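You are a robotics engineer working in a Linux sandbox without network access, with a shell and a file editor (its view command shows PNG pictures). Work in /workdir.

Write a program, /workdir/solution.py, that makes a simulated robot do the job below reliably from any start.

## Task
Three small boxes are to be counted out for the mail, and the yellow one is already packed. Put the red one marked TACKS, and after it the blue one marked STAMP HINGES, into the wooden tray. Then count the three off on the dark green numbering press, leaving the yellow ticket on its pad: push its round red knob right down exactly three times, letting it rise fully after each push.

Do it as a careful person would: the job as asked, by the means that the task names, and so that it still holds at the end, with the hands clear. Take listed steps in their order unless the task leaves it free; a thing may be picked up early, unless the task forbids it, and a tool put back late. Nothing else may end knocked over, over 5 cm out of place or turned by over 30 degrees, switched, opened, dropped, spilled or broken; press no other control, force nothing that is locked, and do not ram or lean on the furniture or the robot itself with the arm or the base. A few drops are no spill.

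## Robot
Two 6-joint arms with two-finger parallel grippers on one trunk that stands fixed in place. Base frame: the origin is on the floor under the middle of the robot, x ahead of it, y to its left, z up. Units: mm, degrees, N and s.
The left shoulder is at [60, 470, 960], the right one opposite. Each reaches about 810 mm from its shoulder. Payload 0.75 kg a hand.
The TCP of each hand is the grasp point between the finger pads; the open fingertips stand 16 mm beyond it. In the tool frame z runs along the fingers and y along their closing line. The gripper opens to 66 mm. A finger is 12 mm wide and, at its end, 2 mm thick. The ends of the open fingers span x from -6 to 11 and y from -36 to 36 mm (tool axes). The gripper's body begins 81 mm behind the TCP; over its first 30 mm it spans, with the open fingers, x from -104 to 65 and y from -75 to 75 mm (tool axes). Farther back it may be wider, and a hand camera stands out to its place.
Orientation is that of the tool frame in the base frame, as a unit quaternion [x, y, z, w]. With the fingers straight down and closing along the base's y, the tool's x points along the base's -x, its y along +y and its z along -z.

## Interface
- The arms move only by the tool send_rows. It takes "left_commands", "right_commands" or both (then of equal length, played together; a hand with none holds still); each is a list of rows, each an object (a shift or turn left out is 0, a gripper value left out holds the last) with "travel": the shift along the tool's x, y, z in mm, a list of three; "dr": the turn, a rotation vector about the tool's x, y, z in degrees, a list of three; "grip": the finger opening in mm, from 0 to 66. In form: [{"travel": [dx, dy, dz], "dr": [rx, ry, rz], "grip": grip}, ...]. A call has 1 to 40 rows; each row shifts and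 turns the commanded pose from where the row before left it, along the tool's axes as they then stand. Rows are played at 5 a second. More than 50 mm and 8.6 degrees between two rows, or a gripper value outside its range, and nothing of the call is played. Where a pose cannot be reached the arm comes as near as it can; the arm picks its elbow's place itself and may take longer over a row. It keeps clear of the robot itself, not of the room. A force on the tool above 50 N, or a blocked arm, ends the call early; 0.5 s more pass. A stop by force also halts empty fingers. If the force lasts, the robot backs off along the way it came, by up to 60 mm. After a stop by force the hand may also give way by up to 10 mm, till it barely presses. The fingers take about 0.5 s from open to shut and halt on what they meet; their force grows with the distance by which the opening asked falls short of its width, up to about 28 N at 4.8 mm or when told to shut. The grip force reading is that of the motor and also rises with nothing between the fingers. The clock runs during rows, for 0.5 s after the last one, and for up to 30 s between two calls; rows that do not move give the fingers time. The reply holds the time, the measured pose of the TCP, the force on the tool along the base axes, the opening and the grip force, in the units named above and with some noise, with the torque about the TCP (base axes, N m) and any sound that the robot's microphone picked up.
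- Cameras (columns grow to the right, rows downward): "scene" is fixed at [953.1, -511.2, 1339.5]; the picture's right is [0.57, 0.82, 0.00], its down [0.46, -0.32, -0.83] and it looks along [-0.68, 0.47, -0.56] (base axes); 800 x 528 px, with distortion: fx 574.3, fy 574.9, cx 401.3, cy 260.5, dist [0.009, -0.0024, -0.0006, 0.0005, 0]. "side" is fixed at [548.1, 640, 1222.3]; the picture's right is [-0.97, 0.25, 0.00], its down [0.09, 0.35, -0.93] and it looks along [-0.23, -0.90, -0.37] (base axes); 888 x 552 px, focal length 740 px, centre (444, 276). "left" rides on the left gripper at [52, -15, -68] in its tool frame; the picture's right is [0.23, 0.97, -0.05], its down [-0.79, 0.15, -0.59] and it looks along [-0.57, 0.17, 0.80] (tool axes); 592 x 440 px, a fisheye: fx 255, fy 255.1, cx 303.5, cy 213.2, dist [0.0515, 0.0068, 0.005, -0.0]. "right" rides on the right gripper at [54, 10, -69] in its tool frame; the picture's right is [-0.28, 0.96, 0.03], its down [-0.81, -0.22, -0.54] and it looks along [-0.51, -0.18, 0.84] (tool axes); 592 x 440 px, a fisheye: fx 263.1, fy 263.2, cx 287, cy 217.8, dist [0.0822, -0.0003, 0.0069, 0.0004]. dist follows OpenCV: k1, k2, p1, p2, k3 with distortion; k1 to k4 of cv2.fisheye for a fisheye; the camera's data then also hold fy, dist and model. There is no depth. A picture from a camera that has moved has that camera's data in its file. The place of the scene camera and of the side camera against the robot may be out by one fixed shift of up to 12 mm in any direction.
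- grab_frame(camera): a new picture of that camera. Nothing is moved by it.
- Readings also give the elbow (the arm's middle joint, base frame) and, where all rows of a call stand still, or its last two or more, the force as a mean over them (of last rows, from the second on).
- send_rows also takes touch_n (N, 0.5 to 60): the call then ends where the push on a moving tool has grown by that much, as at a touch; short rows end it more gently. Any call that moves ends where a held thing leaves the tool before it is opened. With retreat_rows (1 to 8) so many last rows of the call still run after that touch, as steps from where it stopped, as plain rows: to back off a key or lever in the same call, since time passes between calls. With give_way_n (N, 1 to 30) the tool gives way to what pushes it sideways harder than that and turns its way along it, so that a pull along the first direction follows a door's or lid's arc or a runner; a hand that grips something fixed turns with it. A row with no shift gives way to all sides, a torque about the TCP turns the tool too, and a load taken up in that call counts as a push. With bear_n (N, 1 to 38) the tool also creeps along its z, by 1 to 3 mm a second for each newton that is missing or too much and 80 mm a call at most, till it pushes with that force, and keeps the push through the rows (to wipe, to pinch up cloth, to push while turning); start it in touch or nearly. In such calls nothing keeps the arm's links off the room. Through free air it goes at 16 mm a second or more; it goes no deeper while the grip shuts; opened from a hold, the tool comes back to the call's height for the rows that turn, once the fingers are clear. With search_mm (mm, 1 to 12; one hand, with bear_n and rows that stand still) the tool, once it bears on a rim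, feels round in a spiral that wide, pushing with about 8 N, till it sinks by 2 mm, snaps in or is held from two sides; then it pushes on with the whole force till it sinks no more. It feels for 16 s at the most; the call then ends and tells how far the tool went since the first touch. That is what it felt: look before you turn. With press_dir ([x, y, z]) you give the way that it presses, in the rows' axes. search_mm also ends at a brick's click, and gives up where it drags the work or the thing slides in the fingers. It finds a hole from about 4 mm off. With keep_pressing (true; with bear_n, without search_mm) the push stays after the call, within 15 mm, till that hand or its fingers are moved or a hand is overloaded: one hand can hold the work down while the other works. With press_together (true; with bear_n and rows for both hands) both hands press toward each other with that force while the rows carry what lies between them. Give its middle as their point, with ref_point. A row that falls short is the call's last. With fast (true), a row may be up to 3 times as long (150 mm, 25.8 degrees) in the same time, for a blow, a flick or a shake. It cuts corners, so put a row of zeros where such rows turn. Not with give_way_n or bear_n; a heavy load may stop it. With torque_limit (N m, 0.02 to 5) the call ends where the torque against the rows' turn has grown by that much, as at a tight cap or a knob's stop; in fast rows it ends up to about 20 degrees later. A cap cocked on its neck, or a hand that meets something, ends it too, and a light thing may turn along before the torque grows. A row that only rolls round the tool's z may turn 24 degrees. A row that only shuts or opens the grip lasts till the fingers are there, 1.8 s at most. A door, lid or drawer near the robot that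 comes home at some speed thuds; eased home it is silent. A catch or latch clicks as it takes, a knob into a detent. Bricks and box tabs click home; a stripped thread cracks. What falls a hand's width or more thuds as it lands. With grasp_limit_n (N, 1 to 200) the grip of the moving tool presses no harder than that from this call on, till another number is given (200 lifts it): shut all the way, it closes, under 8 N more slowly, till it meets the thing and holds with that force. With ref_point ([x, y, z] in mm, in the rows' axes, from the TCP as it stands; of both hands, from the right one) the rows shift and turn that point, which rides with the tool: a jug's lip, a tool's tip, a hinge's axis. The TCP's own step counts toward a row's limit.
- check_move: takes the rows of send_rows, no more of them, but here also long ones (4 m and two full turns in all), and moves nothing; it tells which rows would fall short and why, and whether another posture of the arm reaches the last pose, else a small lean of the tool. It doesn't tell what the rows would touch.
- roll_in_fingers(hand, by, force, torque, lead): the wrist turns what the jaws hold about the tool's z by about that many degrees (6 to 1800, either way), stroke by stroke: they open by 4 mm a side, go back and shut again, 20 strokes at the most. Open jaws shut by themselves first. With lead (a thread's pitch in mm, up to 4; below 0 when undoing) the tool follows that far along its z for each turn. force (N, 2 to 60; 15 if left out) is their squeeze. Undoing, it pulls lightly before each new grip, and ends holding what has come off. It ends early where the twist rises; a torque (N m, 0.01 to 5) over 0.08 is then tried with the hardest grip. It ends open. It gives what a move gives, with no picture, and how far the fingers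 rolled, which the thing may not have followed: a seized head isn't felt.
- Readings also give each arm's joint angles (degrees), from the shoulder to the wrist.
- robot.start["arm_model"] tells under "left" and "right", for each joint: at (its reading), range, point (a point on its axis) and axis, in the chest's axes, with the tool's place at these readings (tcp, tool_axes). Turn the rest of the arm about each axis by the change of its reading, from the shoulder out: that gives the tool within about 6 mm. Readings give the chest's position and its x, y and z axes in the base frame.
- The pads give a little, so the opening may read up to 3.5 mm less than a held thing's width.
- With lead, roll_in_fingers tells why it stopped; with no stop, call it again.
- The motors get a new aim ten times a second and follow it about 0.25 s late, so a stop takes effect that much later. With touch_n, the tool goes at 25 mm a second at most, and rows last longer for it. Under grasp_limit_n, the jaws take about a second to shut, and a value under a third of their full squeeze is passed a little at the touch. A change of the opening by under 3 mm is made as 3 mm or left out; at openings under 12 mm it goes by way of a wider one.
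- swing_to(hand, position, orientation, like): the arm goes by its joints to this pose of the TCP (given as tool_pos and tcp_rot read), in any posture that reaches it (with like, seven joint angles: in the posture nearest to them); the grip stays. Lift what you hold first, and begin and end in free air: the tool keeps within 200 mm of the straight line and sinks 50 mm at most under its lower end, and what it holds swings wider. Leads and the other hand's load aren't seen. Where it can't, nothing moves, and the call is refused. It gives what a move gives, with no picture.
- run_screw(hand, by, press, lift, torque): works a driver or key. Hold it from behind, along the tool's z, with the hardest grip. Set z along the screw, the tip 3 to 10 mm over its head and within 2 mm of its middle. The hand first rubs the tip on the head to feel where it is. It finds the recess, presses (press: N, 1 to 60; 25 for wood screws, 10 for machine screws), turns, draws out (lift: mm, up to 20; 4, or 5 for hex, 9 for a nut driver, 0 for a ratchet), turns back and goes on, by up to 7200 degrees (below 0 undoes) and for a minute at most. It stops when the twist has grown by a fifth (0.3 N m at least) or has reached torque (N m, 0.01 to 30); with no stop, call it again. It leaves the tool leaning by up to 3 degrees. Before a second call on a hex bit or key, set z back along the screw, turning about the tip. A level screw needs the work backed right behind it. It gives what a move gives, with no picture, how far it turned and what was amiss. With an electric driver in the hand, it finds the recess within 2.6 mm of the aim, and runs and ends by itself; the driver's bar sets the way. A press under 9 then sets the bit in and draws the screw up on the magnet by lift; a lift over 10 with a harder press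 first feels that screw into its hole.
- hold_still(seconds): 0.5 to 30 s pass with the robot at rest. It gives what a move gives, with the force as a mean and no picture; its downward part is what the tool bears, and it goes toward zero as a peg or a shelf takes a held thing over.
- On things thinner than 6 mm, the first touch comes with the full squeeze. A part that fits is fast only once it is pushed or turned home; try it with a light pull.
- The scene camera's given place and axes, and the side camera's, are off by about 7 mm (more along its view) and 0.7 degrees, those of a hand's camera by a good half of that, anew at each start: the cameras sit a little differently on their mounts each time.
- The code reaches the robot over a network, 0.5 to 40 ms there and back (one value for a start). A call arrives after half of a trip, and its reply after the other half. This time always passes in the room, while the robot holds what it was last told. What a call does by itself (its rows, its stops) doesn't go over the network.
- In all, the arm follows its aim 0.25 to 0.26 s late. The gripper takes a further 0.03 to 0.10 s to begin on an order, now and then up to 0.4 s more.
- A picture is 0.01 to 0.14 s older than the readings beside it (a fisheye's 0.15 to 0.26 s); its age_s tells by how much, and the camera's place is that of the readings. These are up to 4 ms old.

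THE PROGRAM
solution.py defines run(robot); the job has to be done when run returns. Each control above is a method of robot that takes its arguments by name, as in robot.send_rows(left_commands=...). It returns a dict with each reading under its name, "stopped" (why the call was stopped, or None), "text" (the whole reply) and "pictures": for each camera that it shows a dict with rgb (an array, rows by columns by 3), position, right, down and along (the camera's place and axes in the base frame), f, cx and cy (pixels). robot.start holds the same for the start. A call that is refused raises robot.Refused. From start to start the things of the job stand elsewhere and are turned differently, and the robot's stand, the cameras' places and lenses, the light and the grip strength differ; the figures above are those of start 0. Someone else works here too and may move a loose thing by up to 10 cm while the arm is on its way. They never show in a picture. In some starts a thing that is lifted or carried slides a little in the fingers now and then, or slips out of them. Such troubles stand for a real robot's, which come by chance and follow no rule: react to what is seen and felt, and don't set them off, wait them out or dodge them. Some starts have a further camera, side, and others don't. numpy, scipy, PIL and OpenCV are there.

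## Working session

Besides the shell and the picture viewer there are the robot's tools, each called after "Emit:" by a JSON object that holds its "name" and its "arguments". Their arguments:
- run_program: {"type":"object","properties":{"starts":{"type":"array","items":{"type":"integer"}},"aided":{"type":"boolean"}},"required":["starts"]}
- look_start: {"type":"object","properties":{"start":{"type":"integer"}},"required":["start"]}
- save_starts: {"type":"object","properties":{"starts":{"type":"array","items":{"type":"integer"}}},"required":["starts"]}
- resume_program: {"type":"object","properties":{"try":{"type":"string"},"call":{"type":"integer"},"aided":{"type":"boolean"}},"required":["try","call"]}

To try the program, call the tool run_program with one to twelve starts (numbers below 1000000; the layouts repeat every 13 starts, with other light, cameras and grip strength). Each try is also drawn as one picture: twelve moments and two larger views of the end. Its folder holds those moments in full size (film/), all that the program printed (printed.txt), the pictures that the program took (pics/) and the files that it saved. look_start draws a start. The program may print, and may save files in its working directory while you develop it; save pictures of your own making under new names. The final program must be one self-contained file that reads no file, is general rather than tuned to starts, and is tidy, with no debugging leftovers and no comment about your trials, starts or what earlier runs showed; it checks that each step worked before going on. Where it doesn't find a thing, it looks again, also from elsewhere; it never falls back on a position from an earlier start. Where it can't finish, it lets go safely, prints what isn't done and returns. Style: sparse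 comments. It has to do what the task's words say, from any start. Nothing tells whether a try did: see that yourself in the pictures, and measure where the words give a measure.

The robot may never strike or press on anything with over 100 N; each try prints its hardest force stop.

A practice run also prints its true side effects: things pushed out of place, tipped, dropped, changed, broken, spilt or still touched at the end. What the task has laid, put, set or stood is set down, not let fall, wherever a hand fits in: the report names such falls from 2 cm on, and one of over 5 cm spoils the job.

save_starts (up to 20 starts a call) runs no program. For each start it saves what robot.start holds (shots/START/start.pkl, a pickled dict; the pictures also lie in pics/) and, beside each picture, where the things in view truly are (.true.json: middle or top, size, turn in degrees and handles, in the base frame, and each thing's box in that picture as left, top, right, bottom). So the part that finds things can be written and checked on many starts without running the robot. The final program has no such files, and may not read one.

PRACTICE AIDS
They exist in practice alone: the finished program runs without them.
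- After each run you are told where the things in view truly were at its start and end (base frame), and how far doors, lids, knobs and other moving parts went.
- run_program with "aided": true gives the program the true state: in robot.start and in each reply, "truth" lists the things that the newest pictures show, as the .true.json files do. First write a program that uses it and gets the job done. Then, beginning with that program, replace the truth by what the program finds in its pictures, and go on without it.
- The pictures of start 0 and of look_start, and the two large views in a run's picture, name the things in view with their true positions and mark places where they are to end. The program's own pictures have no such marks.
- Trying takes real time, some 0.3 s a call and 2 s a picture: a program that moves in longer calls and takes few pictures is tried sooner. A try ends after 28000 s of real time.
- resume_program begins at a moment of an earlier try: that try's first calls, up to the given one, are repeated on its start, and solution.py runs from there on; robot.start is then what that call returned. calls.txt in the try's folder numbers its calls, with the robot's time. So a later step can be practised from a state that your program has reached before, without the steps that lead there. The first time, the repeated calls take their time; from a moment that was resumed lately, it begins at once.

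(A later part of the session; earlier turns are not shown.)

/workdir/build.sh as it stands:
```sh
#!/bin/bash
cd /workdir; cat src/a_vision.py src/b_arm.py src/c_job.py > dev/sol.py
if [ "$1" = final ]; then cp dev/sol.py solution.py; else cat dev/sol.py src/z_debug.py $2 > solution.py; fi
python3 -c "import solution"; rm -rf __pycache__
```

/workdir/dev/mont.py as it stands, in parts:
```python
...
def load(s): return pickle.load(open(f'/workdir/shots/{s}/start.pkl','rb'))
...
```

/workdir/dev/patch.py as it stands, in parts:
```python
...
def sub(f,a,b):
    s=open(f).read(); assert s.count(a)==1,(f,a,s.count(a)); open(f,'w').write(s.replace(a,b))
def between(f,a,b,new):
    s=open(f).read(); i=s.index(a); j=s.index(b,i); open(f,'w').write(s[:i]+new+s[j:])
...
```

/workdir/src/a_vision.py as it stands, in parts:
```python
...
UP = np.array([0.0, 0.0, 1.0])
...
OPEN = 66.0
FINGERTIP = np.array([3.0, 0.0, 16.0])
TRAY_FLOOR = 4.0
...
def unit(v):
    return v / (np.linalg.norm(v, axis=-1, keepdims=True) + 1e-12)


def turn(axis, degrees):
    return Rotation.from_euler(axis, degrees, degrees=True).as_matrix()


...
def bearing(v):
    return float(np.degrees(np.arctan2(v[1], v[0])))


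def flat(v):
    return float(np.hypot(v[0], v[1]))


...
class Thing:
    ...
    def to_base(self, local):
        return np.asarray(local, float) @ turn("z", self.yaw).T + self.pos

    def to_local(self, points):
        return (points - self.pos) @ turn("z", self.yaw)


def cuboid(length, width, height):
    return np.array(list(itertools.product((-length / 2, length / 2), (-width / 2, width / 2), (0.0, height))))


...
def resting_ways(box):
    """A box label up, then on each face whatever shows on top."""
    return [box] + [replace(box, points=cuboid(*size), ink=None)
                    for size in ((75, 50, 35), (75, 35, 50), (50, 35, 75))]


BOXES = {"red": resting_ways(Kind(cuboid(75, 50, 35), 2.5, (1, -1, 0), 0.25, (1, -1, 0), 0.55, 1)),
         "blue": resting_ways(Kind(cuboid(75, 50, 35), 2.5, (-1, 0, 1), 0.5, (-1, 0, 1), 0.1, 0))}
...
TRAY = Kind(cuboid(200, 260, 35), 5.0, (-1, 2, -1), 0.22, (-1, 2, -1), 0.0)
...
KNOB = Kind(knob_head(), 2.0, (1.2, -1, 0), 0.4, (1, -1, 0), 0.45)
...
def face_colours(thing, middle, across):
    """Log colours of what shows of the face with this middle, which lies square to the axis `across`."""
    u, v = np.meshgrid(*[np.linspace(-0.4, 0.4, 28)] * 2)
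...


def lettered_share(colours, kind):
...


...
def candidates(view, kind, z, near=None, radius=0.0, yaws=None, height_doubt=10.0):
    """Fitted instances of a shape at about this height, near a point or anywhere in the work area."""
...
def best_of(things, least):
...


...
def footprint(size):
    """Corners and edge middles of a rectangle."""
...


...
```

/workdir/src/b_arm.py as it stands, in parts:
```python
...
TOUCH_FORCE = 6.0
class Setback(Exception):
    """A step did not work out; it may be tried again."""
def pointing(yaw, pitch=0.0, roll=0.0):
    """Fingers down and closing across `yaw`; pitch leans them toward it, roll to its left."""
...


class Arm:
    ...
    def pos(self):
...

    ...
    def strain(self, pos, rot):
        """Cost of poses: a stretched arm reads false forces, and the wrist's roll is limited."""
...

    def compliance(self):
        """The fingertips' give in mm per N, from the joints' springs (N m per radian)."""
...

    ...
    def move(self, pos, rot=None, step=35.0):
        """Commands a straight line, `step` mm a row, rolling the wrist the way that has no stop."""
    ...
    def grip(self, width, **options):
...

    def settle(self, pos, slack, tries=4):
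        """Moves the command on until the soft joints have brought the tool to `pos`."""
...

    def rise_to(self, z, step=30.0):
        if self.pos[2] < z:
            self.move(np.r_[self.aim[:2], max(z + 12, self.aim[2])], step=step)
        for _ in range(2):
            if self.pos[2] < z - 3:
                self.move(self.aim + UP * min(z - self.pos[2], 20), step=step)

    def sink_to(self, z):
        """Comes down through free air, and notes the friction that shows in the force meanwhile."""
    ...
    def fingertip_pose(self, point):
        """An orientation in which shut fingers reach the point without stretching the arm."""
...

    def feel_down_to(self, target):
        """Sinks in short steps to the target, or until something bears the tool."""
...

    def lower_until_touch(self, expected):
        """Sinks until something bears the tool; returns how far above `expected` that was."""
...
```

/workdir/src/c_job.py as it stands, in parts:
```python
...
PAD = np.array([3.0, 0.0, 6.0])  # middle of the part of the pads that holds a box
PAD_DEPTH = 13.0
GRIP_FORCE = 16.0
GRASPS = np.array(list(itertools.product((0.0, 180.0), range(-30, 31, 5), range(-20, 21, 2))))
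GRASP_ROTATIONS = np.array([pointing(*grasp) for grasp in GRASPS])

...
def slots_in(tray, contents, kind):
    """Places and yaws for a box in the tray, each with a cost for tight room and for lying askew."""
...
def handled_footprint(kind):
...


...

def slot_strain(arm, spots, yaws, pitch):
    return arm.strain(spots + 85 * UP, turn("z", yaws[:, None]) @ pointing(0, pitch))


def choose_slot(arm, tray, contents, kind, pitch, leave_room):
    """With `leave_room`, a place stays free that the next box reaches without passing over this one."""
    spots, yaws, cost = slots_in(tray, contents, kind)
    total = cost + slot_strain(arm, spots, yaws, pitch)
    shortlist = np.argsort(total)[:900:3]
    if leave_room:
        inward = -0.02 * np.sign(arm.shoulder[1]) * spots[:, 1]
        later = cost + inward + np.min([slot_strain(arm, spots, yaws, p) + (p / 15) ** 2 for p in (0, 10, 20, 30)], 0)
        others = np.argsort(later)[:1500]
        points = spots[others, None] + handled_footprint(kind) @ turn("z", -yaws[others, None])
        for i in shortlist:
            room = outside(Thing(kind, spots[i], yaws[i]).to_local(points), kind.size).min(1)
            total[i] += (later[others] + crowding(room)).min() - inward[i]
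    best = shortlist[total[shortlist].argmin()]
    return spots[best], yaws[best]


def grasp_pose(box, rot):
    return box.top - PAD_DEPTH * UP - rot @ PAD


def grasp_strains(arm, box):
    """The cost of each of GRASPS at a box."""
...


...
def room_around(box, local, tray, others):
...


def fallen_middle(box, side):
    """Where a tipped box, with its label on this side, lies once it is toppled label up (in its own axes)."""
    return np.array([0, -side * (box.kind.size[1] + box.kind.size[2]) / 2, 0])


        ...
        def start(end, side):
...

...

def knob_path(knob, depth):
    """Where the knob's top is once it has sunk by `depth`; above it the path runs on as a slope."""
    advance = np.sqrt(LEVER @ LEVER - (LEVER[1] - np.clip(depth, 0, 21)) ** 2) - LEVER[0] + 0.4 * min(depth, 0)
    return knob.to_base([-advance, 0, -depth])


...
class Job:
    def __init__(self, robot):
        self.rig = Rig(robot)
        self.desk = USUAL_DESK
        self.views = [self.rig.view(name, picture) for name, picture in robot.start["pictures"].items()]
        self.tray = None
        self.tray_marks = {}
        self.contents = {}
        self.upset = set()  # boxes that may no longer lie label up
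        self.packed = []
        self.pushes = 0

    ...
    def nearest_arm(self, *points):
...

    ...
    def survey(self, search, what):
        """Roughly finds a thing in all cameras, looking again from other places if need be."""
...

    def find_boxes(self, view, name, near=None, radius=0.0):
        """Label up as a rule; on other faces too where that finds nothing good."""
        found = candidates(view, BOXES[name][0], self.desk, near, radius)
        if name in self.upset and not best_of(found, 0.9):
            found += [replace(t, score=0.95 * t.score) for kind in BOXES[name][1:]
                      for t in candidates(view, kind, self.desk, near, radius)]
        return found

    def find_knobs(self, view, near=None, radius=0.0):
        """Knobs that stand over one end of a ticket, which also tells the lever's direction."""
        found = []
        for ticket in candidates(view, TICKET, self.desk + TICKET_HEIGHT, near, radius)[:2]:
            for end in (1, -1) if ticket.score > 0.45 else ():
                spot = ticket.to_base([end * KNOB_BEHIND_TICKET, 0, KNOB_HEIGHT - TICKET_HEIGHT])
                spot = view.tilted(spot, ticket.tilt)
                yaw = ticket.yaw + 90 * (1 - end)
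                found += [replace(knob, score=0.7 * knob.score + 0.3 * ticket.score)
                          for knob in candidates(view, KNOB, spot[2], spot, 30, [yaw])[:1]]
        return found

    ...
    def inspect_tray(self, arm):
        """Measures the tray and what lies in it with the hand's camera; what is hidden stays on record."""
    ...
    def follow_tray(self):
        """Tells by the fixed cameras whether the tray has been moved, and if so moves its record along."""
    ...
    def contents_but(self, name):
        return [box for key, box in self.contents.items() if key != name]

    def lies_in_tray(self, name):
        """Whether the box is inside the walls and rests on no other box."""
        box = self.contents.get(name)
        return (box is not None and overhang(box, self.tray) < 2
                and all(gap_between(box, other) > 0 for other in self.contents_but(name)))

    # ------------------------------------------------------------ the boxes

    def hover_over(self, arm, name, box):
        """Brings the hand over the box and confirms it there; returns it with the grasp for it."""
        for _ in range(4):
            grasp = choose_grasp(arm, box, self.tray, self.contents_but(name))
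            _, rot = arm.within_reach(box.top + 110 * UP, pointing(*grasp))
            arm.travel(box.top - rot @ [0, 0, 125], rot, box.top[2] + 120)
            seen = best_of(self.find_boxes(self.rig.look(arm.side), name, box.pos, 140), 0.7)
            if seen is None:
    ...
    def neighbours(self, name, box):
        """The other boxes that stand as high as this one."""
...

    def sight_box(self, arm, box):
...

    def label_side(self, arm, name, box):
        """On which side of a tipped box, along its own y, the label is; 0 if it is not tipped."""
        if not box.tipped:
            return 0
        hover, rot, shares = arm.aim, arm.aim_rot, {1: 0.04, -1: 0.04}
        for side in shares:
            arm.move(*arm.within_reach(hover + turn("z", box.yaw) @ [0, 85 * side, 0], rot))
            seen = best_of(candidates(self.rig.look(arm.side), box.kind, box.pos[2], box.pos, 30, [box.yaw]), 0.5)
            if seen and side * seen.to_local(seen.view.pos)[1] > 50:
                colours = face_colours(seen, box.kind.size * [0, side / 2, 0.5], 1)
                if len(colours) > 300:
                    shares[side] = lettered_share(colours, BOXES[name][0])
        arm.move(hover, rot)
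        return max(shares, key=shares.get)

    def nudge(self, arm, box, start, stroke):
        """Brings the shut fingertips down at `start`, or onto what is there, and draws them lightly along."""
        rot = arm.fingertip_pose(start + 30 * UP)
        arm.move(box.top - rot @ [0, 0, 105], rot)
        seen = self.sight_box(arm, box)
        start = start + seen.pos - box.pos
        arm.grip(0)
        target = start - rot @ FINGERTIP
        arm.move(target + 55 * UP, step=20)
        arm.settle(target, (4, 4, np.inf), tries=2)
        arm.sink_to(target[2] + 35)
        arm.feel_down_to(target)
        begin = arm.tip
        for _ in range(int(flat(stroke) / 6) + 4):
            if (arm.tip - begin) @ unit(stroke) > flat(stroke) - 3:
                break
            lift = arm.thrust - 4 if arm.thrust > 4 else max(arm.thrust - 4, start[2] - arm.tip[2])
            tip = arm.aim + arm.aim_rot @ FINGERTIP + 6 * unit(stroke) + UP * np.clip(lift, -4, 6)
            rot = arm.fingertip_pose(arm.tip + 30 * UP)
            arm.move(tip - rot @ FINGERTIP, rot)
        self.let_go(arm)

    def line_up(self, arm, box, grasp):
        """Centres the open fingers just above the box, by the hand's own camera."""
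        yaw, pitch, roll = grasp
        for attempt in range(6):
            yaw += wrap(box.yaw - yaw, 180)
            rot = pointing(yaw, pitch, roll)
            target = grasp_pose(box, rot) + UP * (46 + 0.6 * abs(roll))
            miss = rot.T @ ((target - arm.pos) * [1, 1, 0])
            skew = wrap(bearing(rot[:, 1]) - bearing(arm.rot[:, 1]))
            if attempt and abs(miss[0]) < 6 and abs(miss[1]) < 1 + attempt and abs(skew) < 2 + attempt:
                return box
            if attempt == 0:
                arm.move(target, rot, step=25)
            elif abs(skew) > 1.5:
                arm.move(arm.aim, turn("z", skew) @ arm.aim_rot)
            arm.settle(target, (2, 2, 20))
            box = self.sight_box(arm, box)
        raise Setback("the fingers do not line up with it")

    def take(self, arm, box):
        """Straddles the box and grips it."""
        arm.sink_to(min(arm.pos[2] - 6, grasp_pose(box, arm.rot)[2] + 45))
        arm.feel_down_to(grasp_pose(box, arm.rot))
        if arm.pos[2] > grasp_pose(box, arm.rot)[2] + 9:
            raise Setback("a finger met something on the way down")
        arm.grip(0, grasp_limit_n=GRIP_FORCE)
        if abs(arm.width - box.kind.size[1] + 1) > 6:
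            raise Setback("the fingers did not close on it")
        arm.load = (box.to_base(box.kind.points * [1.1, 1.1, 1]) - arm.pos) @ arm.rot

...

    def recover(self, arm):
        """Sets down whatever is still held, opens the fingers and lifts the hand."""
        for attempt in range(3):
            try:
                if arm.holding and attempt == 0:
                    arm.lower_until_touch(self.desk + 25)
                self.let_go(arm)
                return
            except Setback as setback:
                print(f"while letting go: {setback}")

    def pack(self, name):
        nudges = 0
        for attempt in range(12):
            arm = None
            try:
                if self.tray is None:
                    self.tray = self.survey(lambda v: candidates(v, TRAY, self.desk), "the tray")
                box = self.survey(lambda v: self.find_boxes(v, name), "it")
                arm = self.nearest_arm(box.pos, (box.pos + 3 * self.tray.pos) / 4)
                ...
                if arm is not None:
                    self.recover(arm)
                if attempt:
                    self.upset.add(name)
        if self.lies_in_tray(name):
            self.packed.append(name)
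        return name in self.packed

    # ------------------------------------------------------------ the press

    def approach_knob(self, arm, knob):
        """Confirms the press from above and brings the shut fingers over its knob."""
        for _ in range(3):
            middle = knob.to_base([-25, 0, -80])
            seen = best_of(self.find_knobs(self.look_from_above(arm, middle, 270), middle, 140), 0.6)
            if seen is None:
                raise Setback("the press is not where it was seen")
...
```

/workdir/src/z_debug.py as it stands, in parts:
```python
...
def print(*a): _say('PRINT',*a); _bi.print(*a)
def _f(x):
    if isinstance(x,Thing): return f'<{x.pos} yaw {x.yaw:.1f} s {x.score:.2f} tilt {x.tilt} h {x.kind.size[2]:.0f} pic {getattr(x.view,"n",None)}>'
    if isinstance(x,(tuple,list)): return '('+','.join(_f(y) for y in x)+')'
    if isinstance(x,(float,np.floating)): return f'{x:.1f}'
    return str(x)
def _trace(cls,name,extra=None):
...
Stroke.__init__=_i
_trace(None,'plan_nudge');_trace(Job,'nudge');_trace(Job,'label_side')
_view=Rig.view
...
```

```bash
cd /workdir && cat src/a_vision.py
```

```text
"""Packs the red and the blue box into the tray, then works the numbering press three times."""
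import copy
import itertools
from dataclasses import dataclass, replace

import cv2
import numpy as np
from numpy.lib.stride_tricks import sliding_window_view
from scipy.spatial.transform import Rotation

UP = np.array([0.0, 0.0, 1.0])
USUAL_DESK = 730.0  # only seeds the search; heights are measured
WORK_AREA = (np.array([200.0, -620.0]), np.array([800.0, 560.0]))
OPEN = 66.0
FINGERTIP = np.array([3.0, 0.0, 16.0])
TRAY_FLOOR = 4.0
TRAY_WALL = 6.0
TICKET_HEIGHT = 14.0
KNOB_HEIGHT = 136.0
KNOB_BEHIND_TICKET = 41.0
LEVER = np.array([54.0, 61.0])  # the raised knob, ahead of and above its pivot
LEVER_ANGLE = 18.0


def unit(v):
    return v / (np.linalg.norm(v, axis=-1, keepdims=True) + 1e-12)


def turn(axis, degrees):
    return Rotation.from_euler(axis, degrees, degrees=True).as_matrix()


def wrap(degrees, period=360.0):
    return (degrees + period / 2) % period - period / 2


def bearing(v):
    return float(np.degrees(np.arctan2(v[1], v[0])))


def flat(v):
    return float(np.hypot(v[0], v[1]))


# ---------------------------------------------------------------- shapes

@dataclass(frozen=True, eq=False)
class Kind:
    """A convex shape. Its outline steps by `contrast` in `mix`, a sum of log colour channels;
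    its top reaches `depth` in the sum `hue`; its lettering is light in the channel `ink`."""
    points: np.ndarray
    cell: float
    mix: tuple
    contrast: float
    hue: tuple
    depth: float
    ink: int = None

    @property
    def size(self):
        return np.ptp(self.points, axis=0)


@dataclass
class Thing:
    kind: Kind
    pos: np.ndarray
    yaw: float
    score: float = 0.0
    tilt: np.ndarray = None
    view: object = None

    @property
    def top(self):
        return self.pos + UP * self.kind.points[:, 2].max()

    @property
    def tipped(self):
        return self.kind.size[2] > self.kind.size[1]

    def to_base(self, local):
        return np.asarray(local, float) @ turn("z", self.yaw).T + self.pos

    def to_local(self, points):
        return (points - self.pos) @ turn("z", self.yaw)


def cuboid(length, width, height):
    return np.array(list(itertools.product((-length / 2, length / 2), (-width / 2, width / 2), (0.0, height))))


def knob_head():
    a = np.linspace(0, 2 * np.pi, 24, endpoint=False)
    rings = [np.c_[r * np.cos(a), r * np.sin(a), np.full(24, z)]
             for r, z in ((1.0, 0.0), (16.0, -3.0), (18.5, -13.0), (10.0, -19.0))]
    return np.vstack(rings) @ turn("y", LEVER_ANGLE).T


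def resting_ways(box):
    """A box label up, then on each face whatever shows on top."""
    return [box] + [replace(box, points=cuboid(*size), ink=None)
                    for size in ((75, 50, 35), (75, 35, 50), (50, 35, 75))]


BOXES = {"red": resting_ways(Kind(cuboid(75, 50, 35), 2.5, (1, -1, 0), 0.25, (1, -1, 0), 0.55, 1)),
         "blue": resting_ways(Kind(cuboid(75, 50, 35), 2.5, (-1, 0, 1), 0.5, (-1, 0, 1), 0.1, 0))}
YELLOW_BOX = Kind(cuboid(75, 50, 35), 2.5, (-0.3, 1.4, -1), 0.25, (-1, 2, -1), 0.55)
TRAY = Kind(cuboid(200, 260, 35), 5.0, (-1, 2, -1), 0.22, (-1, 2, -1), 0.0)
TICKET = Kind(cuboid(140, 90, 0), 4.0, (0.3, 1.4, -1), 1.0, (-1, 2, -1), 0.5)
KNOB = Kind(knob_head(), 2.0, (1.2, -1, 0), 0.4, (1, -1, 0), 0.45)


# ---------------------------------------------------------------- cameras

class View:
    """A picture with its camera; `pivot` is the point about which its pose may be tilted."""

    def __init__(self, picture):
        self.rgb = cv2.GaussianBlur(np.asarray(picture["rgb"], np.float32), (0, 0), 0.8)
        self.pos = np.array(picture["position"], float)
        self.axes = np.array([picture["right"], picture["down"], picture["along"]], float).T
        self.focal = np.array([picture["f"], picture.get("fy", picture["f"])])
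        self.centre = np.array([picture["cx"], picture["cy"]])
        self.dist = np.r_[picture.get("dist", []), np.zeros(5)]
        self.fisheye = picture.get("model") == "fisheye"
        self.pivot = self.pos
        self.tilt_doubt = 0.1
        self.blockers = []
        self.maps = {}

    def project(self, points):
        x, y, z = np.moveaxis((points - self.pos) @ self.axes, -1, 0)
        k = self.dist
        if self.fisheye:
            r = np.hypot(x, y) + 1e-9
            a = np.arctan2(r, z)
            gain = a * np.polyval([k[3], k[2], k[1], k[0], 1], np.minimum(a * a, 2.0)) / r
            x, y = x * gain, y * gain
        else:
            x, y = x / np.maximum(z, 1), y / np.maximum(z, 1)
            r2 = np.minimum(x * x + y * y, 2.0)
            gain = np.polyval([k[4], k[1], k[0], 1], r2)
            x, y = (x * gain + 2 * k[2] * x * y + k[3] * (r2 + 2 * x * x),
                    y * gain + 2 * k[3] * x * y + k[2] * (r2 + 2 * y * y))
        return np.stack([x, y], -1) * self.focal + self.centre

    def shows(self, points):
        uv, rays = self.project(points), unit(points - self.pos)
        good = np.all((uv > 1) & (uv < np.array(self.rgb.shape[1::-1]) - 2), -1)
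        good &= rays @ self.axes[:, 2] > 0.5
        for planes in self.blockers:
            good &= ~np.all(rays @ planes.T < 0.015, -1)
        return good

    def silhouette(self, points):
        """Indices of the points on the outline, clockwise in the picture."""
        along = unit(points.mean(0) - self.pos)
        right = unit(np.cross(self.axes[:, 1], along))
        local = (points - self.pos) @ np.array([right, np.cross(along, right), along]).T
        seen = 1000 * local[:, :2] / np.maximum(local[:, 2:], 1)
        return cv2.convexHull(seen.astype(np.float32), returnPoints=False).ravel()

    def hide_behind(self, points):
        rays = points[self.silhouette(points)] - self.pos
        self.blockers.append(unit(np.cross(np.roll(rays, -1, 0), rays)))

    def colour_map(self, mix, near):
        """The colour mix, with lettering up to 4 mm wide closed over."""
        size = 1 + 2 * int(min(2.0 * self.scale(near) + 0.5, 7))
        if (mix, size) not in self.maps:
            raw = np.log(self.rgb + 8) @ np.array(mix, np.float32)
            disc = cv2.getStructuringElement(cv2.MORPH_ELLIPSE, (size, size))
            self.maps[mix, size] = cv2.morphologyEx(raw, cv2.MORPH_CLOSE, disc)
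        return self.maps[mix, size]

    def scale(self, point):
        return self.focal[0] / np.linalg.norm(point - self.pos)

    def tilted(self, points, tilt):
        rot = Rotation.from_rotvec([*tilt, 0.0], degrees=True).as_matrix()
        return (points - self.pivot) @ rot.T + self.pivot

    def levelled(self, tilt):
        """The same picture with a known tilt taken out of the camera's pose."""
        view = copy.copy(self)
        rot = Rotation.from_rotvec([*-tilt, 0.0], degrees=True).as_matrix()
        view.pos, view.axes, view.tilt_doubt = self.tilted(self.pos, -tilt), rot @ self.axes, 0.1
        view.blockers = [planes @ rot.T for planes in self.blockers]
        return view


def sample(image, uv):
    uv = uv.astype(np.float32)
    grid = uv.reshape(-1, uv.shape[-2], 2)
    values = cv2.remap(image, grid[..., 0], grid[..., 1], cv2.INTER_LINEAR, borderMode=cv2.BORDER_REPLICATE)
    return values.reshape(uv.shape[:-1] + image.shape[2:])


def outward(here, ahead):
    along = unit(ahead - here)
    return np.c_[along[:, 1], -along[:, 0]]


def outline(view, local, placed, count):
    """Points spread over a shape's silhouette, and the same points a little farther along it."""
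    corners = local[view.silhouette(placed)]
    rays = unit(placed[view.silhouette(placed)] - view.pos)
    lengths = np.linalg.norm(np.roll(rays, -1, 0) - rays, axis=1) + 1e-9
    marks = (np.arange(count) + 0.5) / count * lengths.sum()
    edge = np.searchsorted(np.cumsum(lengths), marks)
    part = (marks - np.cumsum(lengths)[edge]) / lengths[edge] + 1
    spans = (np.roll(corners, -1, 0) - corners)[edge]
    points = corners[edge] + spans * part[:, None]
    return points, points + 0.1 * unit(spans)


def find_edges(image, uv, normals, reach, width=1.5):
    """Offset and height of the best falling step along each normal."""
    steps = np.arange(-reach, reach + 0.01, 0.25)
    line = uv[:, None] + steps[:, None] * normals[:, None]
    across = normals[:, None]
    fall = sample(image, line - width * across) - sample(image, line + width * across)
    best = (fall * (1 - 0.4 * (steps / reach) ** 2)).argmax(1)
    return steps[best], fall[np.arange(len(uv)), best]


def fit_edges(draw, x, prior, doubt, found, normals, weights, noise):
    """Robust least squares of draw(x) against edge points, with a Gaussian prior on x."""
    for _ in range(3):
        uv = draw(x)
        miss = ((uv - found) * normals).sum(1)
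        slope = np.array([((draw(x + d) - uv) * normals).sum(1) / 0.01 for d in 0.01 * np.eye(len(x))])
        w = weights / (noise ** 2 + miss ** 2)
        x = x - np.linalg.solve(slope * w @ slope.T + np.diag(doubt ** -2.0),
                                slope @ (w * miss) + (x - prior) / doubt ** 2)
    return x


def finger_edges(width):
    """Points on the two fingers' outlines in the tool frame, and points just ahead of them."""
    edges = (((13.4, 11.3, -8), (8, 1.8, 16.3), 12), ((8, 0, 16.3), (-1.5, 0, 16), 6),
             ((-1.5, 0, 16), (-11.2, 2.5, -12), 12))
    points = np.vstack([np.linspace(a, b, n + 2)[1:-1] for a, b, n in edges]) + [0, width / 2, 0]
    along = np.vstack([np.tile(0.1 * unit(np.subtract(a, b)), (n, 1)) for a, b, n in edges])
    mirror = np.array([1, -1, 1])
    return np.r_[points, points * mirror], np.r_[points + along, (points - along) * mirror]


def finger_hulls(width):
    finger = np.array([(8, 0, 16.3), (8, 2, 16.3), (-1.5, 0, 16), (-33, 0, -81), (-33, 45, -81),
                       (20, 0, -81), (22, 45, -81), (23, 30, -42), (23, 42, -55)]) + [0, width / 2, 0]
    return finger, finger * [1, -1, 1]


def mount_shift(view, shade, tcp, rot, width):
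    """How far a hand's camera truly sits from its given place (tool frame), told by the fingers in it."""
    points, ahead = (p @ rot.T + tcp for p in finger_edges(width))
    normals = outward(view.project(points), view.project(ahead))
    span = np.arange(-18, 18.1, 1.5)
    shifts = np.array(list(itertools.product(span, span[4:-4], span)))
    uv = view.project(points - (shifts @ rot.T)[:, None])
    fall = sample(shade, uv - 3 * normals) - sample(shade, uv + 3 * normals)
    shift = shifts[(np.clip(fall, -1, 2).mean(1) - 0.0005 * (shifts ** 2).sum(1)).argmax()]

    def draw(x):
        return view.project(points - rot @ x)

    for reach in (4, 3, 3):
        uv = draw(shift)
        offset, height = find_edges(shade, uv, normals, reach)
        shift = fit_edges(draw, shift, 0, np.full(3, 5.0), uv + offset[:, None] * normals, normals,
                          np.clip(height, 0, 1), 1.0)
    return shift, np.mean((abs(offset) < 1.2) & (height > 0.4))


# ---------------------------------------------------------------- finding things

def scan(view, kind, centre, cells, yaws):
    """Best coarse poses of a shape within so many grid cells of a point."""
    top = centre + UP * kind.points[:, 2].max()
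    rim = int((np.linalg.norm(kind.size[:2]) / 2 + 2 * kind.size[2]) / kind.cell) + 4
    axis = np.arange(-cells - rim, cells + rim + 1) * kind.cell
    grid = top + np.stack(np.meshgrid(axis, axis, [0.0], indexing="ij"), -1)[:, :, 0]
    visible = view.shows(grid)
    if visible[rim:-rim, rim:-rim].sum() < 10:
        return []
    plan = np.where(visible, sample(view.colour_map(kind.mix, top), view.project(grid)), np.nan)
    windows = sliding_window_view(plan, (2 * cells + 1,) * 2)
    gap = max(1.5 * kind.cell, 1.5 / view.scale(top))
    scores = []
    for yaw in yaws:
        placed = kind.points @ turn("z", yaw).T + centre
        rays = np.array(outline(view, placed, placed, 40)) - view.pos
        here, ahead = (view.pos + rays * ((top[2] - view.pos[2]) / rays[..., 2:]) - top)[..., :2]
        normals = -outward(here, ahead)
        inner, outer = (np.clip(np.round((here + side * gap * normals) / kind.cell).astype(int) + rim, 0, 2 * rim)
                        for side in (-1, 1))
        fall = (windows[inner[:, 0], inner[:, 1]] - windows[outer[:, 0], outer[:, 1]]) / kind.contrast
        scores.append(np.nan_to_num(np.tanh(np.maximum(fall, -0.2)), nan=0.3).mean(0))
    best, which = np.max(scores, 0), np.argmax(scores, 0)
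    peaks = np.argwhere((best >= cv2.dilate(best, np.ones((15, 15)))) & (best > 0.42))
    return [Thing(kind, centre + np.r_[(p - cells) * kind.cell, 0], yaws[which[tuple(p)]], best[tuple(p)])
            for p in peaks]


def refine(view, guess, height_doubt):
    """Fits the silhouette to the picture's edges; the score is the share of it that they bear out."""
    kind = guess.kind
    image = view.colour_map(kind.mix, guess.top)
    scale = view.scale(guess.top)
    x = prior = np.r_[guess.pos, guess.yaw, 0.0, 0.0]
    doubt = np.array([50, 50, height_doubt, 30, view.tilt_doubt, view.tilt_doubt])
    if kind is KNOB:
        doubt[3:] = 0.01

    def place(local, v):
        return view.tilted(local @ turn("z", v[3]).T + v[:3], v[4:])

    for reach in (3.0, 2.2, 1.5, 1.0, 1.0):
        points, ahead = outline(view, kind.points, place(kind.points, x), 72)
        uv = view.project(place(points, x))
        normals = outward(uv, view.project(place(ahead, x)))
        pixels = max(reach * kind.cell * scale, 3.0)
        offset, height = find_edges(image, uv, normals, pixels, 2.0)
        visible = view.shows(place(points, x))
        weights = 0.3 * visible * np.clip(height / kind.contrast, 0, 1) ** 2
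        x = fit_edges(lambda v: view.project(place(points, v)), x, prior, doubt,
                      uv + offset[:, None] * normals, normals, weights, max(1.0, pixels / 5))
    slack = 1.0 + 0.25 * kind.cell * scale
    borne = np.clip(height / kind.contrast, 0, 1) / (1 + (offset / slack) ** 4)
    score = (borne[visible].sum() + 0.2 * (~visible).sum()) / (visible.sum() + 0.5 * (~visible).sum())
    thing = Thing(kind, x[:3], x[3], score, x[4:], view)
    thing.score *= likeness(thing)
    return thing


def face_colours(thing, middle, across):
    """Log colours of what shows of the face with this middle, which lies square to the axis `across`."""
    u, v = np.meshgrid(*[np.linspace(-0.4, 0.4, 28)] * 2)
    local = np.insert(np.c_[u.ravel(), v.ravel()], across, 0, axis=1) * thing.kind.size + middle
    points = thing.view.tilted(thing.to_base(local), thing.tilt)
    return np.log(sample(thing.view.rgb, thing.view.project(points))[thing.view.shows(points)] + 8)


def lettered_share(colours, kind):
    hue = colours @ kind.hue
    return np.mean(colours[:, kind.ink] > np.median(colours[hue >= np.median(hue), kind.ink]) + 0.2)


def likeness(thing):
    """From 0 to 1: whether the top face has the right colour and lettering."""
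    kind = thing.kind
    colours = face_colours(thing, -9 * UP if kind is KNOB else kind.size * UP, 2)
    if len(colours) < 100:
        return 0.0
    value = np.clip(1 + (np.percentile(colours @ kind.hue, 60) - kind.depth) / 0.3, 0, 1)
    if kind.ink is not None:
        value *= np.interp(lettered_share(colours, kind), (0.01, 0.08), (0.65, 1))
    return value


def candidates(view, kind, z, near=None, radius=0.0, yaws=None, height_doubt=10.0):
    """Fitted instances of a shape at about this height, near a point or anywhere in the work area."""
    if yaws is None:
        yaws = np.arange(0, 180, 4.0 if kind is TRAY else 7.5)
    low, high = WORK_AREA if near is None else (near[:2] - radius, near[:2] + radius)
    counts = np.ceil((high - low) / 150).astype(int)
    tile = (high - low) / counts
    cells = int(np.ceil(tile.max() / 2 / kind.cell))
    rough = [t for index in np.ndindex(*counts)
             for t in scan(view, kind, np.r_[low + (np.array(index) + 0.5) * tile, z], cells, yaws)]
    chosen = []
    for thing in sorted(rough, key=lambda t: -t.score):
        if len(chosen) < 6 and all(flat(thing.pos - t.pos) > 6 * kind.cell for t in chosen):
            chosen.append(thing)
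    return sorted((refine(view, t, height_doubt) for t in chosen), key=lambda t: -t.score)


def best_of(things, least):
    return max((t for t in things if t.score >= least), key=lambda t: t.score, default=None)


def consensus(things):
    """The find that the cameras together bear out best."""
    def backing(thing):
        return [t for t in things if flat(t.pos - thing.pos) < 55 and (t is thing or t.view is not thing.view)]

    def weights(group):
        return [(t.score - 0.45) ** 2 for t in group]

    things = [t for t in things if t.score > 0.5]
    lead = max(things, key=lambda t: sum(weights(backing(t))) + 0.01 * t.score, default=None)
    if lead is None or sum(weights(backing(lead))) < 0.02:
        return None
    return replace(lead, pos=np.average([t.pos for t in backing(lead)], 0, weights(backing(lead))))


def footprint(size):
    """Corners and edge middles of a rectangle."""
    return np.array([(x, y, 0) for x in (-0.5, 0, 0.5) for y in (-0.5, 0, 0.5) if x or y]) * size


def outside(local, size):
    """Signed distance of points from a rectangle about the origin."""
    over = abs(local[..., :2]) - np.asarray(size)[:2] / 2
    return np.linalg.norm(np.maximum(over, 0), axis=-1) + np.minimum(over.max(-1), 0)


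def overhang(box, tray):
    """How far a box reaches over the tray's inner walls; negative when it is clear of them."""
    return outside(tray.to_local(box.to_base(footprint(box.kind.size))), TRAY.size).max() + TRAY_WALL


def gap_between(a, b):
    return min(outside(p.to_local(q.to_base(footprint(q.kind.size))), p.kind.size).min() for p, q in ((a, b), (b, a)))
```

```bash
cd /workdir && ls runs | tail -30; cat dev/ev.sh; cat dev/lg.py; cat dev/patch.py; dev/ev.sh 009_start5 | head -30; head -30 runs/009_start5/calls.txt
```

```text
002_start0
003_start0
004_start0
004_start6
007_start0
008_start1
008_start2
008_start3
008_start4
008_start5
008_start6
009_start0
009_start10
009_start11
009_start12
009_start5
009_start7
009_start8
009_start9
010_start12
010_start3
010_start5
010_start6
#!/bin/bash
grep -E "^# (survey|hover|choose_slot|lower|plan_nudge|label_side|nudge|take|follow_tray True)|PRINT|^pic [0-9]+ right" runs/$1/trace.txt | awk '/^pic/{k=$0; sub(/^pic [0-9]+ right/,"",k); if(k==p)next; p=k} /label_side 0|plan_nudge None/{next} {print}' | sed -E 's/\.[0-9]([], ])/\1/g; s/tilt \[[^]]*\]//; s/ +/ /g' | cut -c1-150
import sys,pickle,cv2,numpy as np,glob
sys.path.insert(0,'/workdir/dev')
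import sol as S
from mont import mont
np.set_printoptions(precision=1,suppress=True,linewidth=200)
def run(n): return sorted(glob.glob(f'/workdir/runs/{n}*'))[-1]
_c={}
def log(n):
    if n not in _c: _c[n]=pickle.load(open(run(n)+'/log.pkl','rb'))
    return _c[n]
def view(n,i):
    e=log(n)[i]; p=dict(e['pic']); p['rgb']=cv2.imdecode(p['rgb'],1)
    v=S.View(p); v.pos=e['pos']; v.pivot=e['pivot']; v.tilt_doubt=e['doubt']; v.blockers=e['blockers']; v.raw=p['rgb']; v.e=e
    return v
def show(v,things,scale=1.0,crop=None,label=None,gain=1.0):
    im=cv2.resize(np.clip(v.raw*gain,0,255).astype(np.uint8),None,fx=scale,fy=scale,interpolation=cv2.INTER_CUBIC)
    c=None
    for t in things:
        if t is None: continue
        tl=t.tilt if t.tilt is not None else np.zeros(2)
        P=v.tilted(t.to_base(t.kind.points),tl); pts,_=S.outline(v,P,P,90)
        uv=(v.project(pts)+.5)*scale-.5
        if c is None: c=uv.mean(0)
        for u,ok in zip(uv,v.shows(pts)): cv2.circle(im,tuple(int(round(x)) for x in u),1,(0,255,0) if ok else (255,0,255),-1)
        cv2.putText(im,f'{t.score:.2f}',tuple(int(x) for x in uv.mean(0)),0,.45,(255,255,255),1)
    if crop is not None:
        if c is None: c=np.array(im.shape[1::-1])/2
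        im=cv2.getRectSubPix(im,crop,tuple(float(round(x)) for x in c))
    if label: cv2.putText(im,label,(4,14),0,.5,(255,255,0),1)
    return im
import re
def sub(f,a,b):
    s=open(f).read(); assert s.count(a)==1,(f,a,s.count(a)); open(f,'w').write(s.replace(a,b))
def between(f,a,b,new):
    s=open(f).read(); i=s.index(a); j=s.index(b,i); open(f,'w').write(s[:i]+new+s[j:])
A,B,C,Z=['/workdir/src/'+n for n in('a_vision.py','b_arm.py','c_job.py','z_debug.py')]
# survey <[471 -89 727] yaw -1 s 0.92 h 35 pic 0> 
# survey <[ 649 -254 728] yaw 99 s 0.96 h 35 pic 0> 
# hover_over (<[ 643 -255 723] yaw 94 s 0.98 h 35 pic 7>,[ 99 15. -16. ]) 
PRINT red box: it is no longer under the hand
# survey <[ 701 -218 726. ] yaw 99 s 0.94 h 35 pic 9> 
# hover_over (<[ 700 -236. 723] yaw 96 s 0.91 h 35 pic 13>,[ 99 20. -20. ]) 
# lower_until_touch 3 
# survey <[ 689 -241 712] yaw 98 s 0.72 h 35 pic 18> 
PRINT red box: it is not where it was seen
# survey <[ 661 -219 722] yaw 102 s 0.93 h 50 pic 20> 
# hover_over (<[ 654 -237 721] yaw 97 s 0.90 h 50 pic 27>,[102 15. -20. ]) 
# take None 
# choose_slot ([ 485 -156 728],-5.4) 
# lower_until_touch -14 
# survey <[ 497 -351 722] yaw 106 s 0.97 h 35 pic 35> 
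# hover_over (<[ 498 -348 720] yaw 104 s 0.98 h 35 pic 39>,[286 10. 0. ]) 
# take None 
# choose_slot ([435 -72 727],-5.4) 
# lower_until_touch 0 
# survey <[476 173 862] yaw 23 s 0.90 h 23 pic 46> 
PRINT Done: both boxes packed and the knob pushed three times.
1 8.2 s send_rows
2 10.2 s send_rows
3 11.2 s hold_still
4 11.2 s grab_frame
5 11.6 s grab_frame
6 11.7 s grab_frame
7 14.1 s send_rows
8 15.1 s hold_still
9 15.1 s grab_frame
10 16.7 s send_rows
11 17.7 s hold_still
12 17.7 s grab_frame
13 18.6 s send_rows
14 20.0 s send_rows
15 20.7 s send_rows
16 20.7 s grab_frame
17 20.8 s grab_frame
18 21.8 s hold_still
19 21.8 s grab_frame
20 22.8 s hold_still
21 22.8 s grab_frame
22 26.0 s send_rows
23 27.4 s send_rows
24 28.1 s send_rows
25 29.1 s hold_still
26 29.2 s grab_frame
27 32.6 s send_rows
28 33.6 s hold_still
29 33.6 s grab_frame
30 35.0 s send_rows
```

```bash
cd /workdir && dev/ev.sh 009_start12 | head -40; head -20 runs/009_start12/calls.txt; python3 - <<'E'
import pickle,numpy as np
s=pickle.load(open('shots/0/start.pkl','rb'))
m=s['arm_model']['right']; j=np.array(m['point'])
print(m['range']); print(np.linalg.norm(j[5]-m['tcp']), np.linalg.norm(j[3]-j[1]),np.linalg.norm(j[5]-j[3]))
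E
```

```text
# survey <[491 -99 728] yaw 1 s 0.94 h 35 pic 0> 
# survey <[ 471 -329 736] yaw 86 s 0.98 h 35 pic 1> 
# hover_over (<[ 471 -332 735] yaw 86 s 0.98 h 35 pic 7>,[86 5. 0. ]) 
# take None 
# choose_slot ([ 516 -151 736],19.7) 
# lower_until_touch 0 
# survey <[ 654 -303 738] yaw 67 s 0.99 h 35 pic 16> 
# hover_over (<[ 645. -299 727] yaw 72 s 0.99 h 35 pic 20>,[67 25. -2. ]) 
PRINT blue box: it is no longer under the hand
# survey <[ 724 -304 735] yaw 75 s 0.69 h 35 pic 22> 
# hover_over (<[ 722 -295 729] yaw 78 s 0.99 h 35 pic 26>,[ 75 30. -20. ]) 
# lower_until_touch 5 
# survey <[ 683 -303 741] yaw 86 s 0.83 h 35 pic 31> 
PRINT blue box: it is not where it was seen
# survey <[ 684 -298 732. ] yaw 78 s 0.93 h 50 pic 33> 
# hover_over (<[ 685 -293 726] yaw 83 s 0.95 h 50 pic 40>,[ 78 30. -14. ]) 
# take None 
# choose_slot ([490 -83 737],4.5) 
# lower_until_touch -1 
# survey <[497 120 869] yaw 2 s 0.89 h 23 pic 48> 
PRINT Done: both boxes packed and the knob pushed three times.
1 8.9 s send_rows
2 10.8 s send_rows
3 11.8 s hold_still
4 11.9 s grab_frame
5 12.3 s grab_frame
6 12.5 s grab_frame
7 14.6 s send_rows
8 15.6 s hold_still
9 15.6 s grab_frame
10 17.2 s send_rows
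11 17.9 s send_rows
12 19.0 s hold_still
13 19.0 s grab_frame
14 20.0 s send_rows
15 20.7 s send_rows
16 21.8 s hold_still
17 21.8 s grab_frame
18 22.6 s send_rows
19 23.5 s send_rows
20 24.5 s send_rows
[[-175.0, 175.0], [-104.0, 70.0], [0.0, 0.0], [2.0, 178.0], [-175.0, 175.0], [-105.0, 126.0], [-175.0, 175.0]]
199.70650965854867 305.8170858536194 300.03789760628575
```

```bash
cd /workdir && cp -r src dev/src_bak_010 && python3 - <<'E'
import sys; sys.path.insert(0,'/workdir/dev')
from patch import *
sub(A,'''    ink: int = None

''','''    ink: int = None
    stance: str = "flat"

''')
sub(A,'''    @property
    def tipped(self):
        return self.kind.size[2] > self.kind.size[1]

''','')
between(A,'def resting_ways','BOXES = ','''def resting_ways(box):
    """Groups of shapes, the likeliest first: a box label up, on any face, leaning on something."""
    def resting(stance, axes, angles):
        points = (box.points - box.points.mean(0)) @ turn(axes, angles).T
        return replace(box, points=points - UP * points[:, 2].min(), ink=None, stance=stance)

    return ([box],
            [resting("flat", "x", 0), resting("tipped", "x", 90), resting("tipped", "xy", (90, 90))],
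            [resting("propped", "y", angle) for angle in (-46, -27, 27, 46)]
            + [resting("canted", "x", angle) for angle in (-42, 42)])


''')
sub(A,'''    """From 0 to 1: whether the top face has the right colour and lettering."""
    kind = thing.kind
    colours = face_colours(thing, -9 * UP if kind is KNOB else kind.size * UP, 2)
''','''    """From 0 to 1: whether the top has the right colour and lettering."""
    kind = thing.kind
    level = -9 if kind is KNOB else kind.size[2] / (2 if kind.stance in LEANING else 1)
    colours = face_colours(thing, level * UP, 2)
''')
sub(A,'''LEVER_ANGLE = 18.0
''','''LEVER_ANGLE = 18.0
LEANING = ("propped", "canted")  # with one end raised, with one long side raised
''')
between(C,'def slot_strain','    shortlist','''def slot_strain(arm, spots, yaws, pitch, roll=0.0):
    return arm.strain(spots + 85 * UP, turn("z", yaws[:, None]) @ pointing(0, pitch, roll))


def choose_slot(arm, tray, contents, kind, pitch, roll, leave_room):
    """With `leave_room`, a place stays free that the next box reaches without passing over this one."""
    spots, yaws, cost = slots_in(tray, contents, kind)
    total = cost + slot_strain(arm, spots, yaws, pitch, roll)
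''')
sub(C,'''    return box.top - PAD_DEPTH * UP - rot @ PAD
''','''    depth = box.kind.size[2] / 2 - 5 if box.kind.stance in LEANING else PAD_DEPTH
    return box.top - depth * UP - rot @ PAD
''')
between(C,'def fallen_middle','def knob_path','''def plan_pull(arm, box, tray, others):
    """Start and stroke of shut fingertips that hook a far box nearer."""
    size, axes = box.kind.size, turn("z", box.yaw)
    radial = unit((box.pos - arm.shoulder) * [1, 1, 0]) @ axes
    back = np.sign(radial) * (abs(radial) == abs(radial).max())
    pull = -unit(back + radial)
    way = 30
    while way < 70 and room_around(box, footprint(size) + (way + 10) * pull, tray, others) > 20:
        way += 10
    start = back * size / 2 + radial * 17 / (radial @ back) + (size[2] - 12) * UP
    return box.to_base(start), axes @ pull * (way + 10)


def plan_shove(box, tray, others):
    """Start and stroke of shut fingertips that push one corner of a box, so that it veers into the open."""
    length, width, height = box.kind.size

    def start(end, side):
        return np.array([end * (length / 2 + 15), side * 0.27 * width, min(0.6 * height, 30)])

    def room(corner):
        end, side = corner
        after = replace(box, pos=box.to_base([-40 * end, -12 * side, 0]), yaw=box.yaw + 22 * end * side)
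        points = box.to_local(after.to_base(handled_footprint(box.kind)))
        return (min(room_around(box, start(end, side)[None], tray, others), 8)
                + room_around(box, points, tray, others))

    end, side = max(itertools.product((1, -1), repeat=2), key=room)
    if room((end, side)) < -15:
        raise Setback("there is no room to push it clear")
    return box.to_base(start(end, side)), turn("z", box.yaw) @ [-55 * end, 0, 0]


''')
between(C,'    def find_boxes','    def find_knobs','''    def find_boxes(self, view, name, near=None, radius=0.0):
        """Label up as a rule; lying in other ways too where that finds nothing good."""
        found = []
        for rank, kinds in enumerate(BOXES[name]):
            found += [replace(t, score=t.score * (1 - 0.05 * rank)) for kind in kinds
                      for t in candidates(view, kind, self.desk, near, radius)]
            if name not in self.upset or best_of(found, 0.9 - 0.08 * rank):
                break
        return found

''')
sub(C,'''        if not box.tipped:
            return 0
''','''        if box.kind.stance != "tipped":
            return 0
''')
sub(C,'lettered_share(colours, BOXES[name][0])','lettered_share(colours, BOXES[name][0][0])')
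between(C,'    def nudge','    def line_up','''    def nudge(self, arm, box, start, stroke):
        """Brings the shut fingertips down at `start` beside the box and draws them lightly along."""
        rot = arm.fingertip_pose(start + 30 * UP)
        arm.move(box.top - rot @ [0, 0, 105], rot)
        start = start + self.sight_box(arm, box).pos - box.pos
        arm.grip(0)
        target = start - rot @ FINGERTIP
        arm.move(target + 55 * UP, step=20)
        arm.settle(target, (4, 4, np.inf), tries=2)
        arm.sink_to(target[2] + 35)
        arm.feel_down_to(target)
        if arm.pos[2] > target[2] + 8:
            raise Setback("the fingertips do not get down beside it")
        begin = arm.tip
        for _ in range(int(flat(stroke) / 6) + 4):
            if (arm.tip - begin) @ unit(stroke) > flat(stroke) - 3 or arm.tip[2] > start[2] + 9:
                break
            lift = arm.thrust - 4 if arm.thrust > 4 else max(arm.thrust - 4, start[2] - arm.tip[2])
            tip = arm.aim + arm.aim_rot @ FINGERTIP + 6 * unit(stroke) + UP * np.clip(lift, -4, 6)
            rot = arm.fingertip_pose(arm.tip + 30 * UP)
            arm.move(tip - rot @ FINGERTIP, rot)
        self.let_go(arm)

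''')
between(C,'    def take','    def recover','''    def straddle(self, arm, box):
        """Lowers the open fingers round the box; tells whether they got deep enough."""
        arm.sink_to(min(arm.pos[2] - 6, grasp_pose(box, arm.rot)[2] + 45))
        arm.feel_down_to(grasp_pose(box, arm.rot))
        if arm.thrust > TOUCH_FORCE:
            arm.ease_off()
        return arm.pos[2] < grasp_pose(box, arm.rot)[2] + 13

    def take(self, arm, box):
        arm.grip(0, grasp_limit_n=GRIP_FORCE)
        if abs(arm.width - box.kind.size[1] + 1) > 6:
            raise Setback("the fingers did not close on it")
        arm.load = (box.to_base(box.kind.points * [1.1, 1.1, 1]) - arm.pos) @ arm.rot

    def set_down(self, arm, name, box, pitch, label_side):
        """Carries the gripped box low over the rim and lets go once the tray's floor bears it.

        A tipped box is stood on one edge, past its balance, so that it settles label up."""
        unturn = turn("z", 90 - bearing(arm.rot[:, 1]))
        hold, plot = unturn @ (arm.pos - box.pos) * [1, 0, 1], box.kind
        side = label_side * np.sign((unturn @ turn("z", box.yaw))[1, 1])
        roll = side * RIGHTING_ROLL
        if side:
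            length, width, height = box.kind.size
            plot = replace(plot, points=cuboid(length, width + height, height))
            hold = turn("x", roll) @ (hold + [0, side * width / 2, 0]) + [0, side * (height - width) / 2, 0]
        self.contents.pop(name, None)
        tallest = max([TRAY.size[2]] + [t.kind.size[2] + TRAY_FLOOR for t in self.contents.values()])
        blocked = []
        for _ in range(6):
            arm.rise_to(max(self.desk + tallest, box.pos[2]) + hold[2] + 20, step=15)
            self.follow_tray()
            spot, yaw = choose_slot(arm, self.tray, self.contents_but(name) + blocked, plot, pitch, roll,
                                    len(self.packed) + 1 < len(BOXES) and not side)
            target = np.r_[spot[:2], self.desk + TRAY_FLOOR] + turn("z", yaw) @ hold
            arm.move(np.r_[target[:2], arm.aim[2]], pointing(yaw, pitch, roll), step=22)
            if not arm.holding:
                raise Setback("it slipped out")
            if self.follow_tray():
                continue
            height = arm.lower_until_touch(target[2])
            if not arm.holding:
                raise Setback("it slipped out")
            if height < 20:
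                if side:
                    arm.ease_off()
                    arm.grip(arm.width + 12)
                    arm.move(arm.aim - 45 * arm.rot[:, 2], step=8)
                self.let_go(arm)
                return
            blocked.append(Thing(replace(plot, points=cuboid(1, 1, 1)), spot, yaw))
        raise Setback("it does not come down on the tray's floor")

    def let_go(self, arm):
        """Takes the push off the hand, opens it where it may hold something, and lifts it clear."""
        arm.ease_off()
        if arm.width > 25:
            arm.grip(OPEN)
        arm.load = None
        arm.rise_to(max(self.desk + 95, min(arm.pos[2] + 40, self.desk + 140)), step=18)
        if arm.width < OPEN - 3:
            arm.grip(OPEN)

''')
between(C,'    def pack','    # ------------------------------------------------------------ the press','''    def try_packing(self, arm, name, box):
        """One go at a box: it is moved into the tray, or else nudged to where the fingers can take it."""
        box, grasp = self.hover_over(arm, name, box)
        hemmed_in = self.blocked_at is not None and flat(box.pos - self.blocked_at) < 20
        self.blocked_at = None
        if grasp_strains(arm, box).min() > 45:
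            self.upset.add(name)
            self.nudge(arm, box, *plan_pull(arm, box, self.tray, self.neighbours(name, box)))
            raise Setback("it had to be drawn nearer")
        if hemmed_in or box.kind.stance == "canted":
            self.nudge(arm, box, *plan_shove(box, self.tray, self.neighbours(name, box)))
            raise Setback("it had to be pushed clear")
        side = self.label_side(arm, name, box)
        box = self.line_up(arm, box, grasp)
        if name not in self.upset:
            self.desk = box.pos[2]
        self.upset.add(name)
        if not self.straddle(arm, box):
            self.blocked_at = box.pos
            raise Setback("a finger met something on the way down")
        self.take(arm, box)
        self.set_down(arm, name, box, grasp[1], side)
        self.inspect_tray(arm)
        if not self.lies_flat_in_tray(name):
            raise Setback("it does not lie flat in the tray")

    def pack(self, name):
        unseen, self.blocked_at = 0, None
        for attempt in range(12):
            arm = None
            try:
                if self.tray is None:
                    self.tray = self.survey(lambda v: candidates(v, TRAY, self.desk), "the tray")
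                box = self.survey(lambda v: self.find_boxes(v, name), "it")
                arm = self.nearest_arm(box.pos, (box.pos + 3 * self.tray.pos) / 4)
                self.views = []
                if name in self.upset or not self.tray_marks:
                    self.contents.pop(name, None)
                    self.inspect_tray(arm)
                if attempt > 7 and self.lies_in_tray(name):
                    print(f"{name} box: it is left in the tray as it lies")
                elif self.blocked_at is None or not self.lies_flat_in_tray(name):
                    self.try_packing(arm, name, box)
                self.packed.append(name)
                return True
            except Setback as setback:
                print(f"{name} box: {setback}")
            if attempt:
                self.upset.add(name)
            if arm is not None:
                self.recover(arm)
            elif (unseen := unseen + 1) > 2:
                break
        return False

''')
sub(C,'''    # ------------------------------------------------------------ the boxes
''','''    def lies_flat_in_tray(self, name):
        return self.lies_in_tray(name) and self.contents[name].kind.stance == "flat"

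    # ------------------------------------------------------------ the boxes
''')
sub(C,'''        self.packed = []
''','''        self.blocked_at = None  # where the fingers last failed to get round a box
        self.packed = []
''')
sub(C,'''GRIP_FORCE = 16.0
''','''GRIP_FORCE = 16.0
RIGHTING_ROLL = 45.0
''')
sub(B,'''    def rise_to(self''','''    def ease_off(self):
        if self.thrust > 2:
            self.move(self.aim + UP * self.thrust * self.compliance()[2, 2])

    def rise_to(self''')
sub(Z,"_trace(None,'plan_nudge')","_trace(None,'plan_pull');_trace(None,'plan_shove');_trace(Job,'straddle')")
sub(Z,"h {x.kind.size[2]:.0f}","h {x.kind.size[2]:.0f}{x.kind.stance[0]}{\"\" if x.kind.ink is None else \"L\"}")
E
sed -i 's/plan_nudge|/plan_|straddle False|/' dev/ev.sh; ./build.sh && python3 --version
```

```text
Python 3.13.15
```

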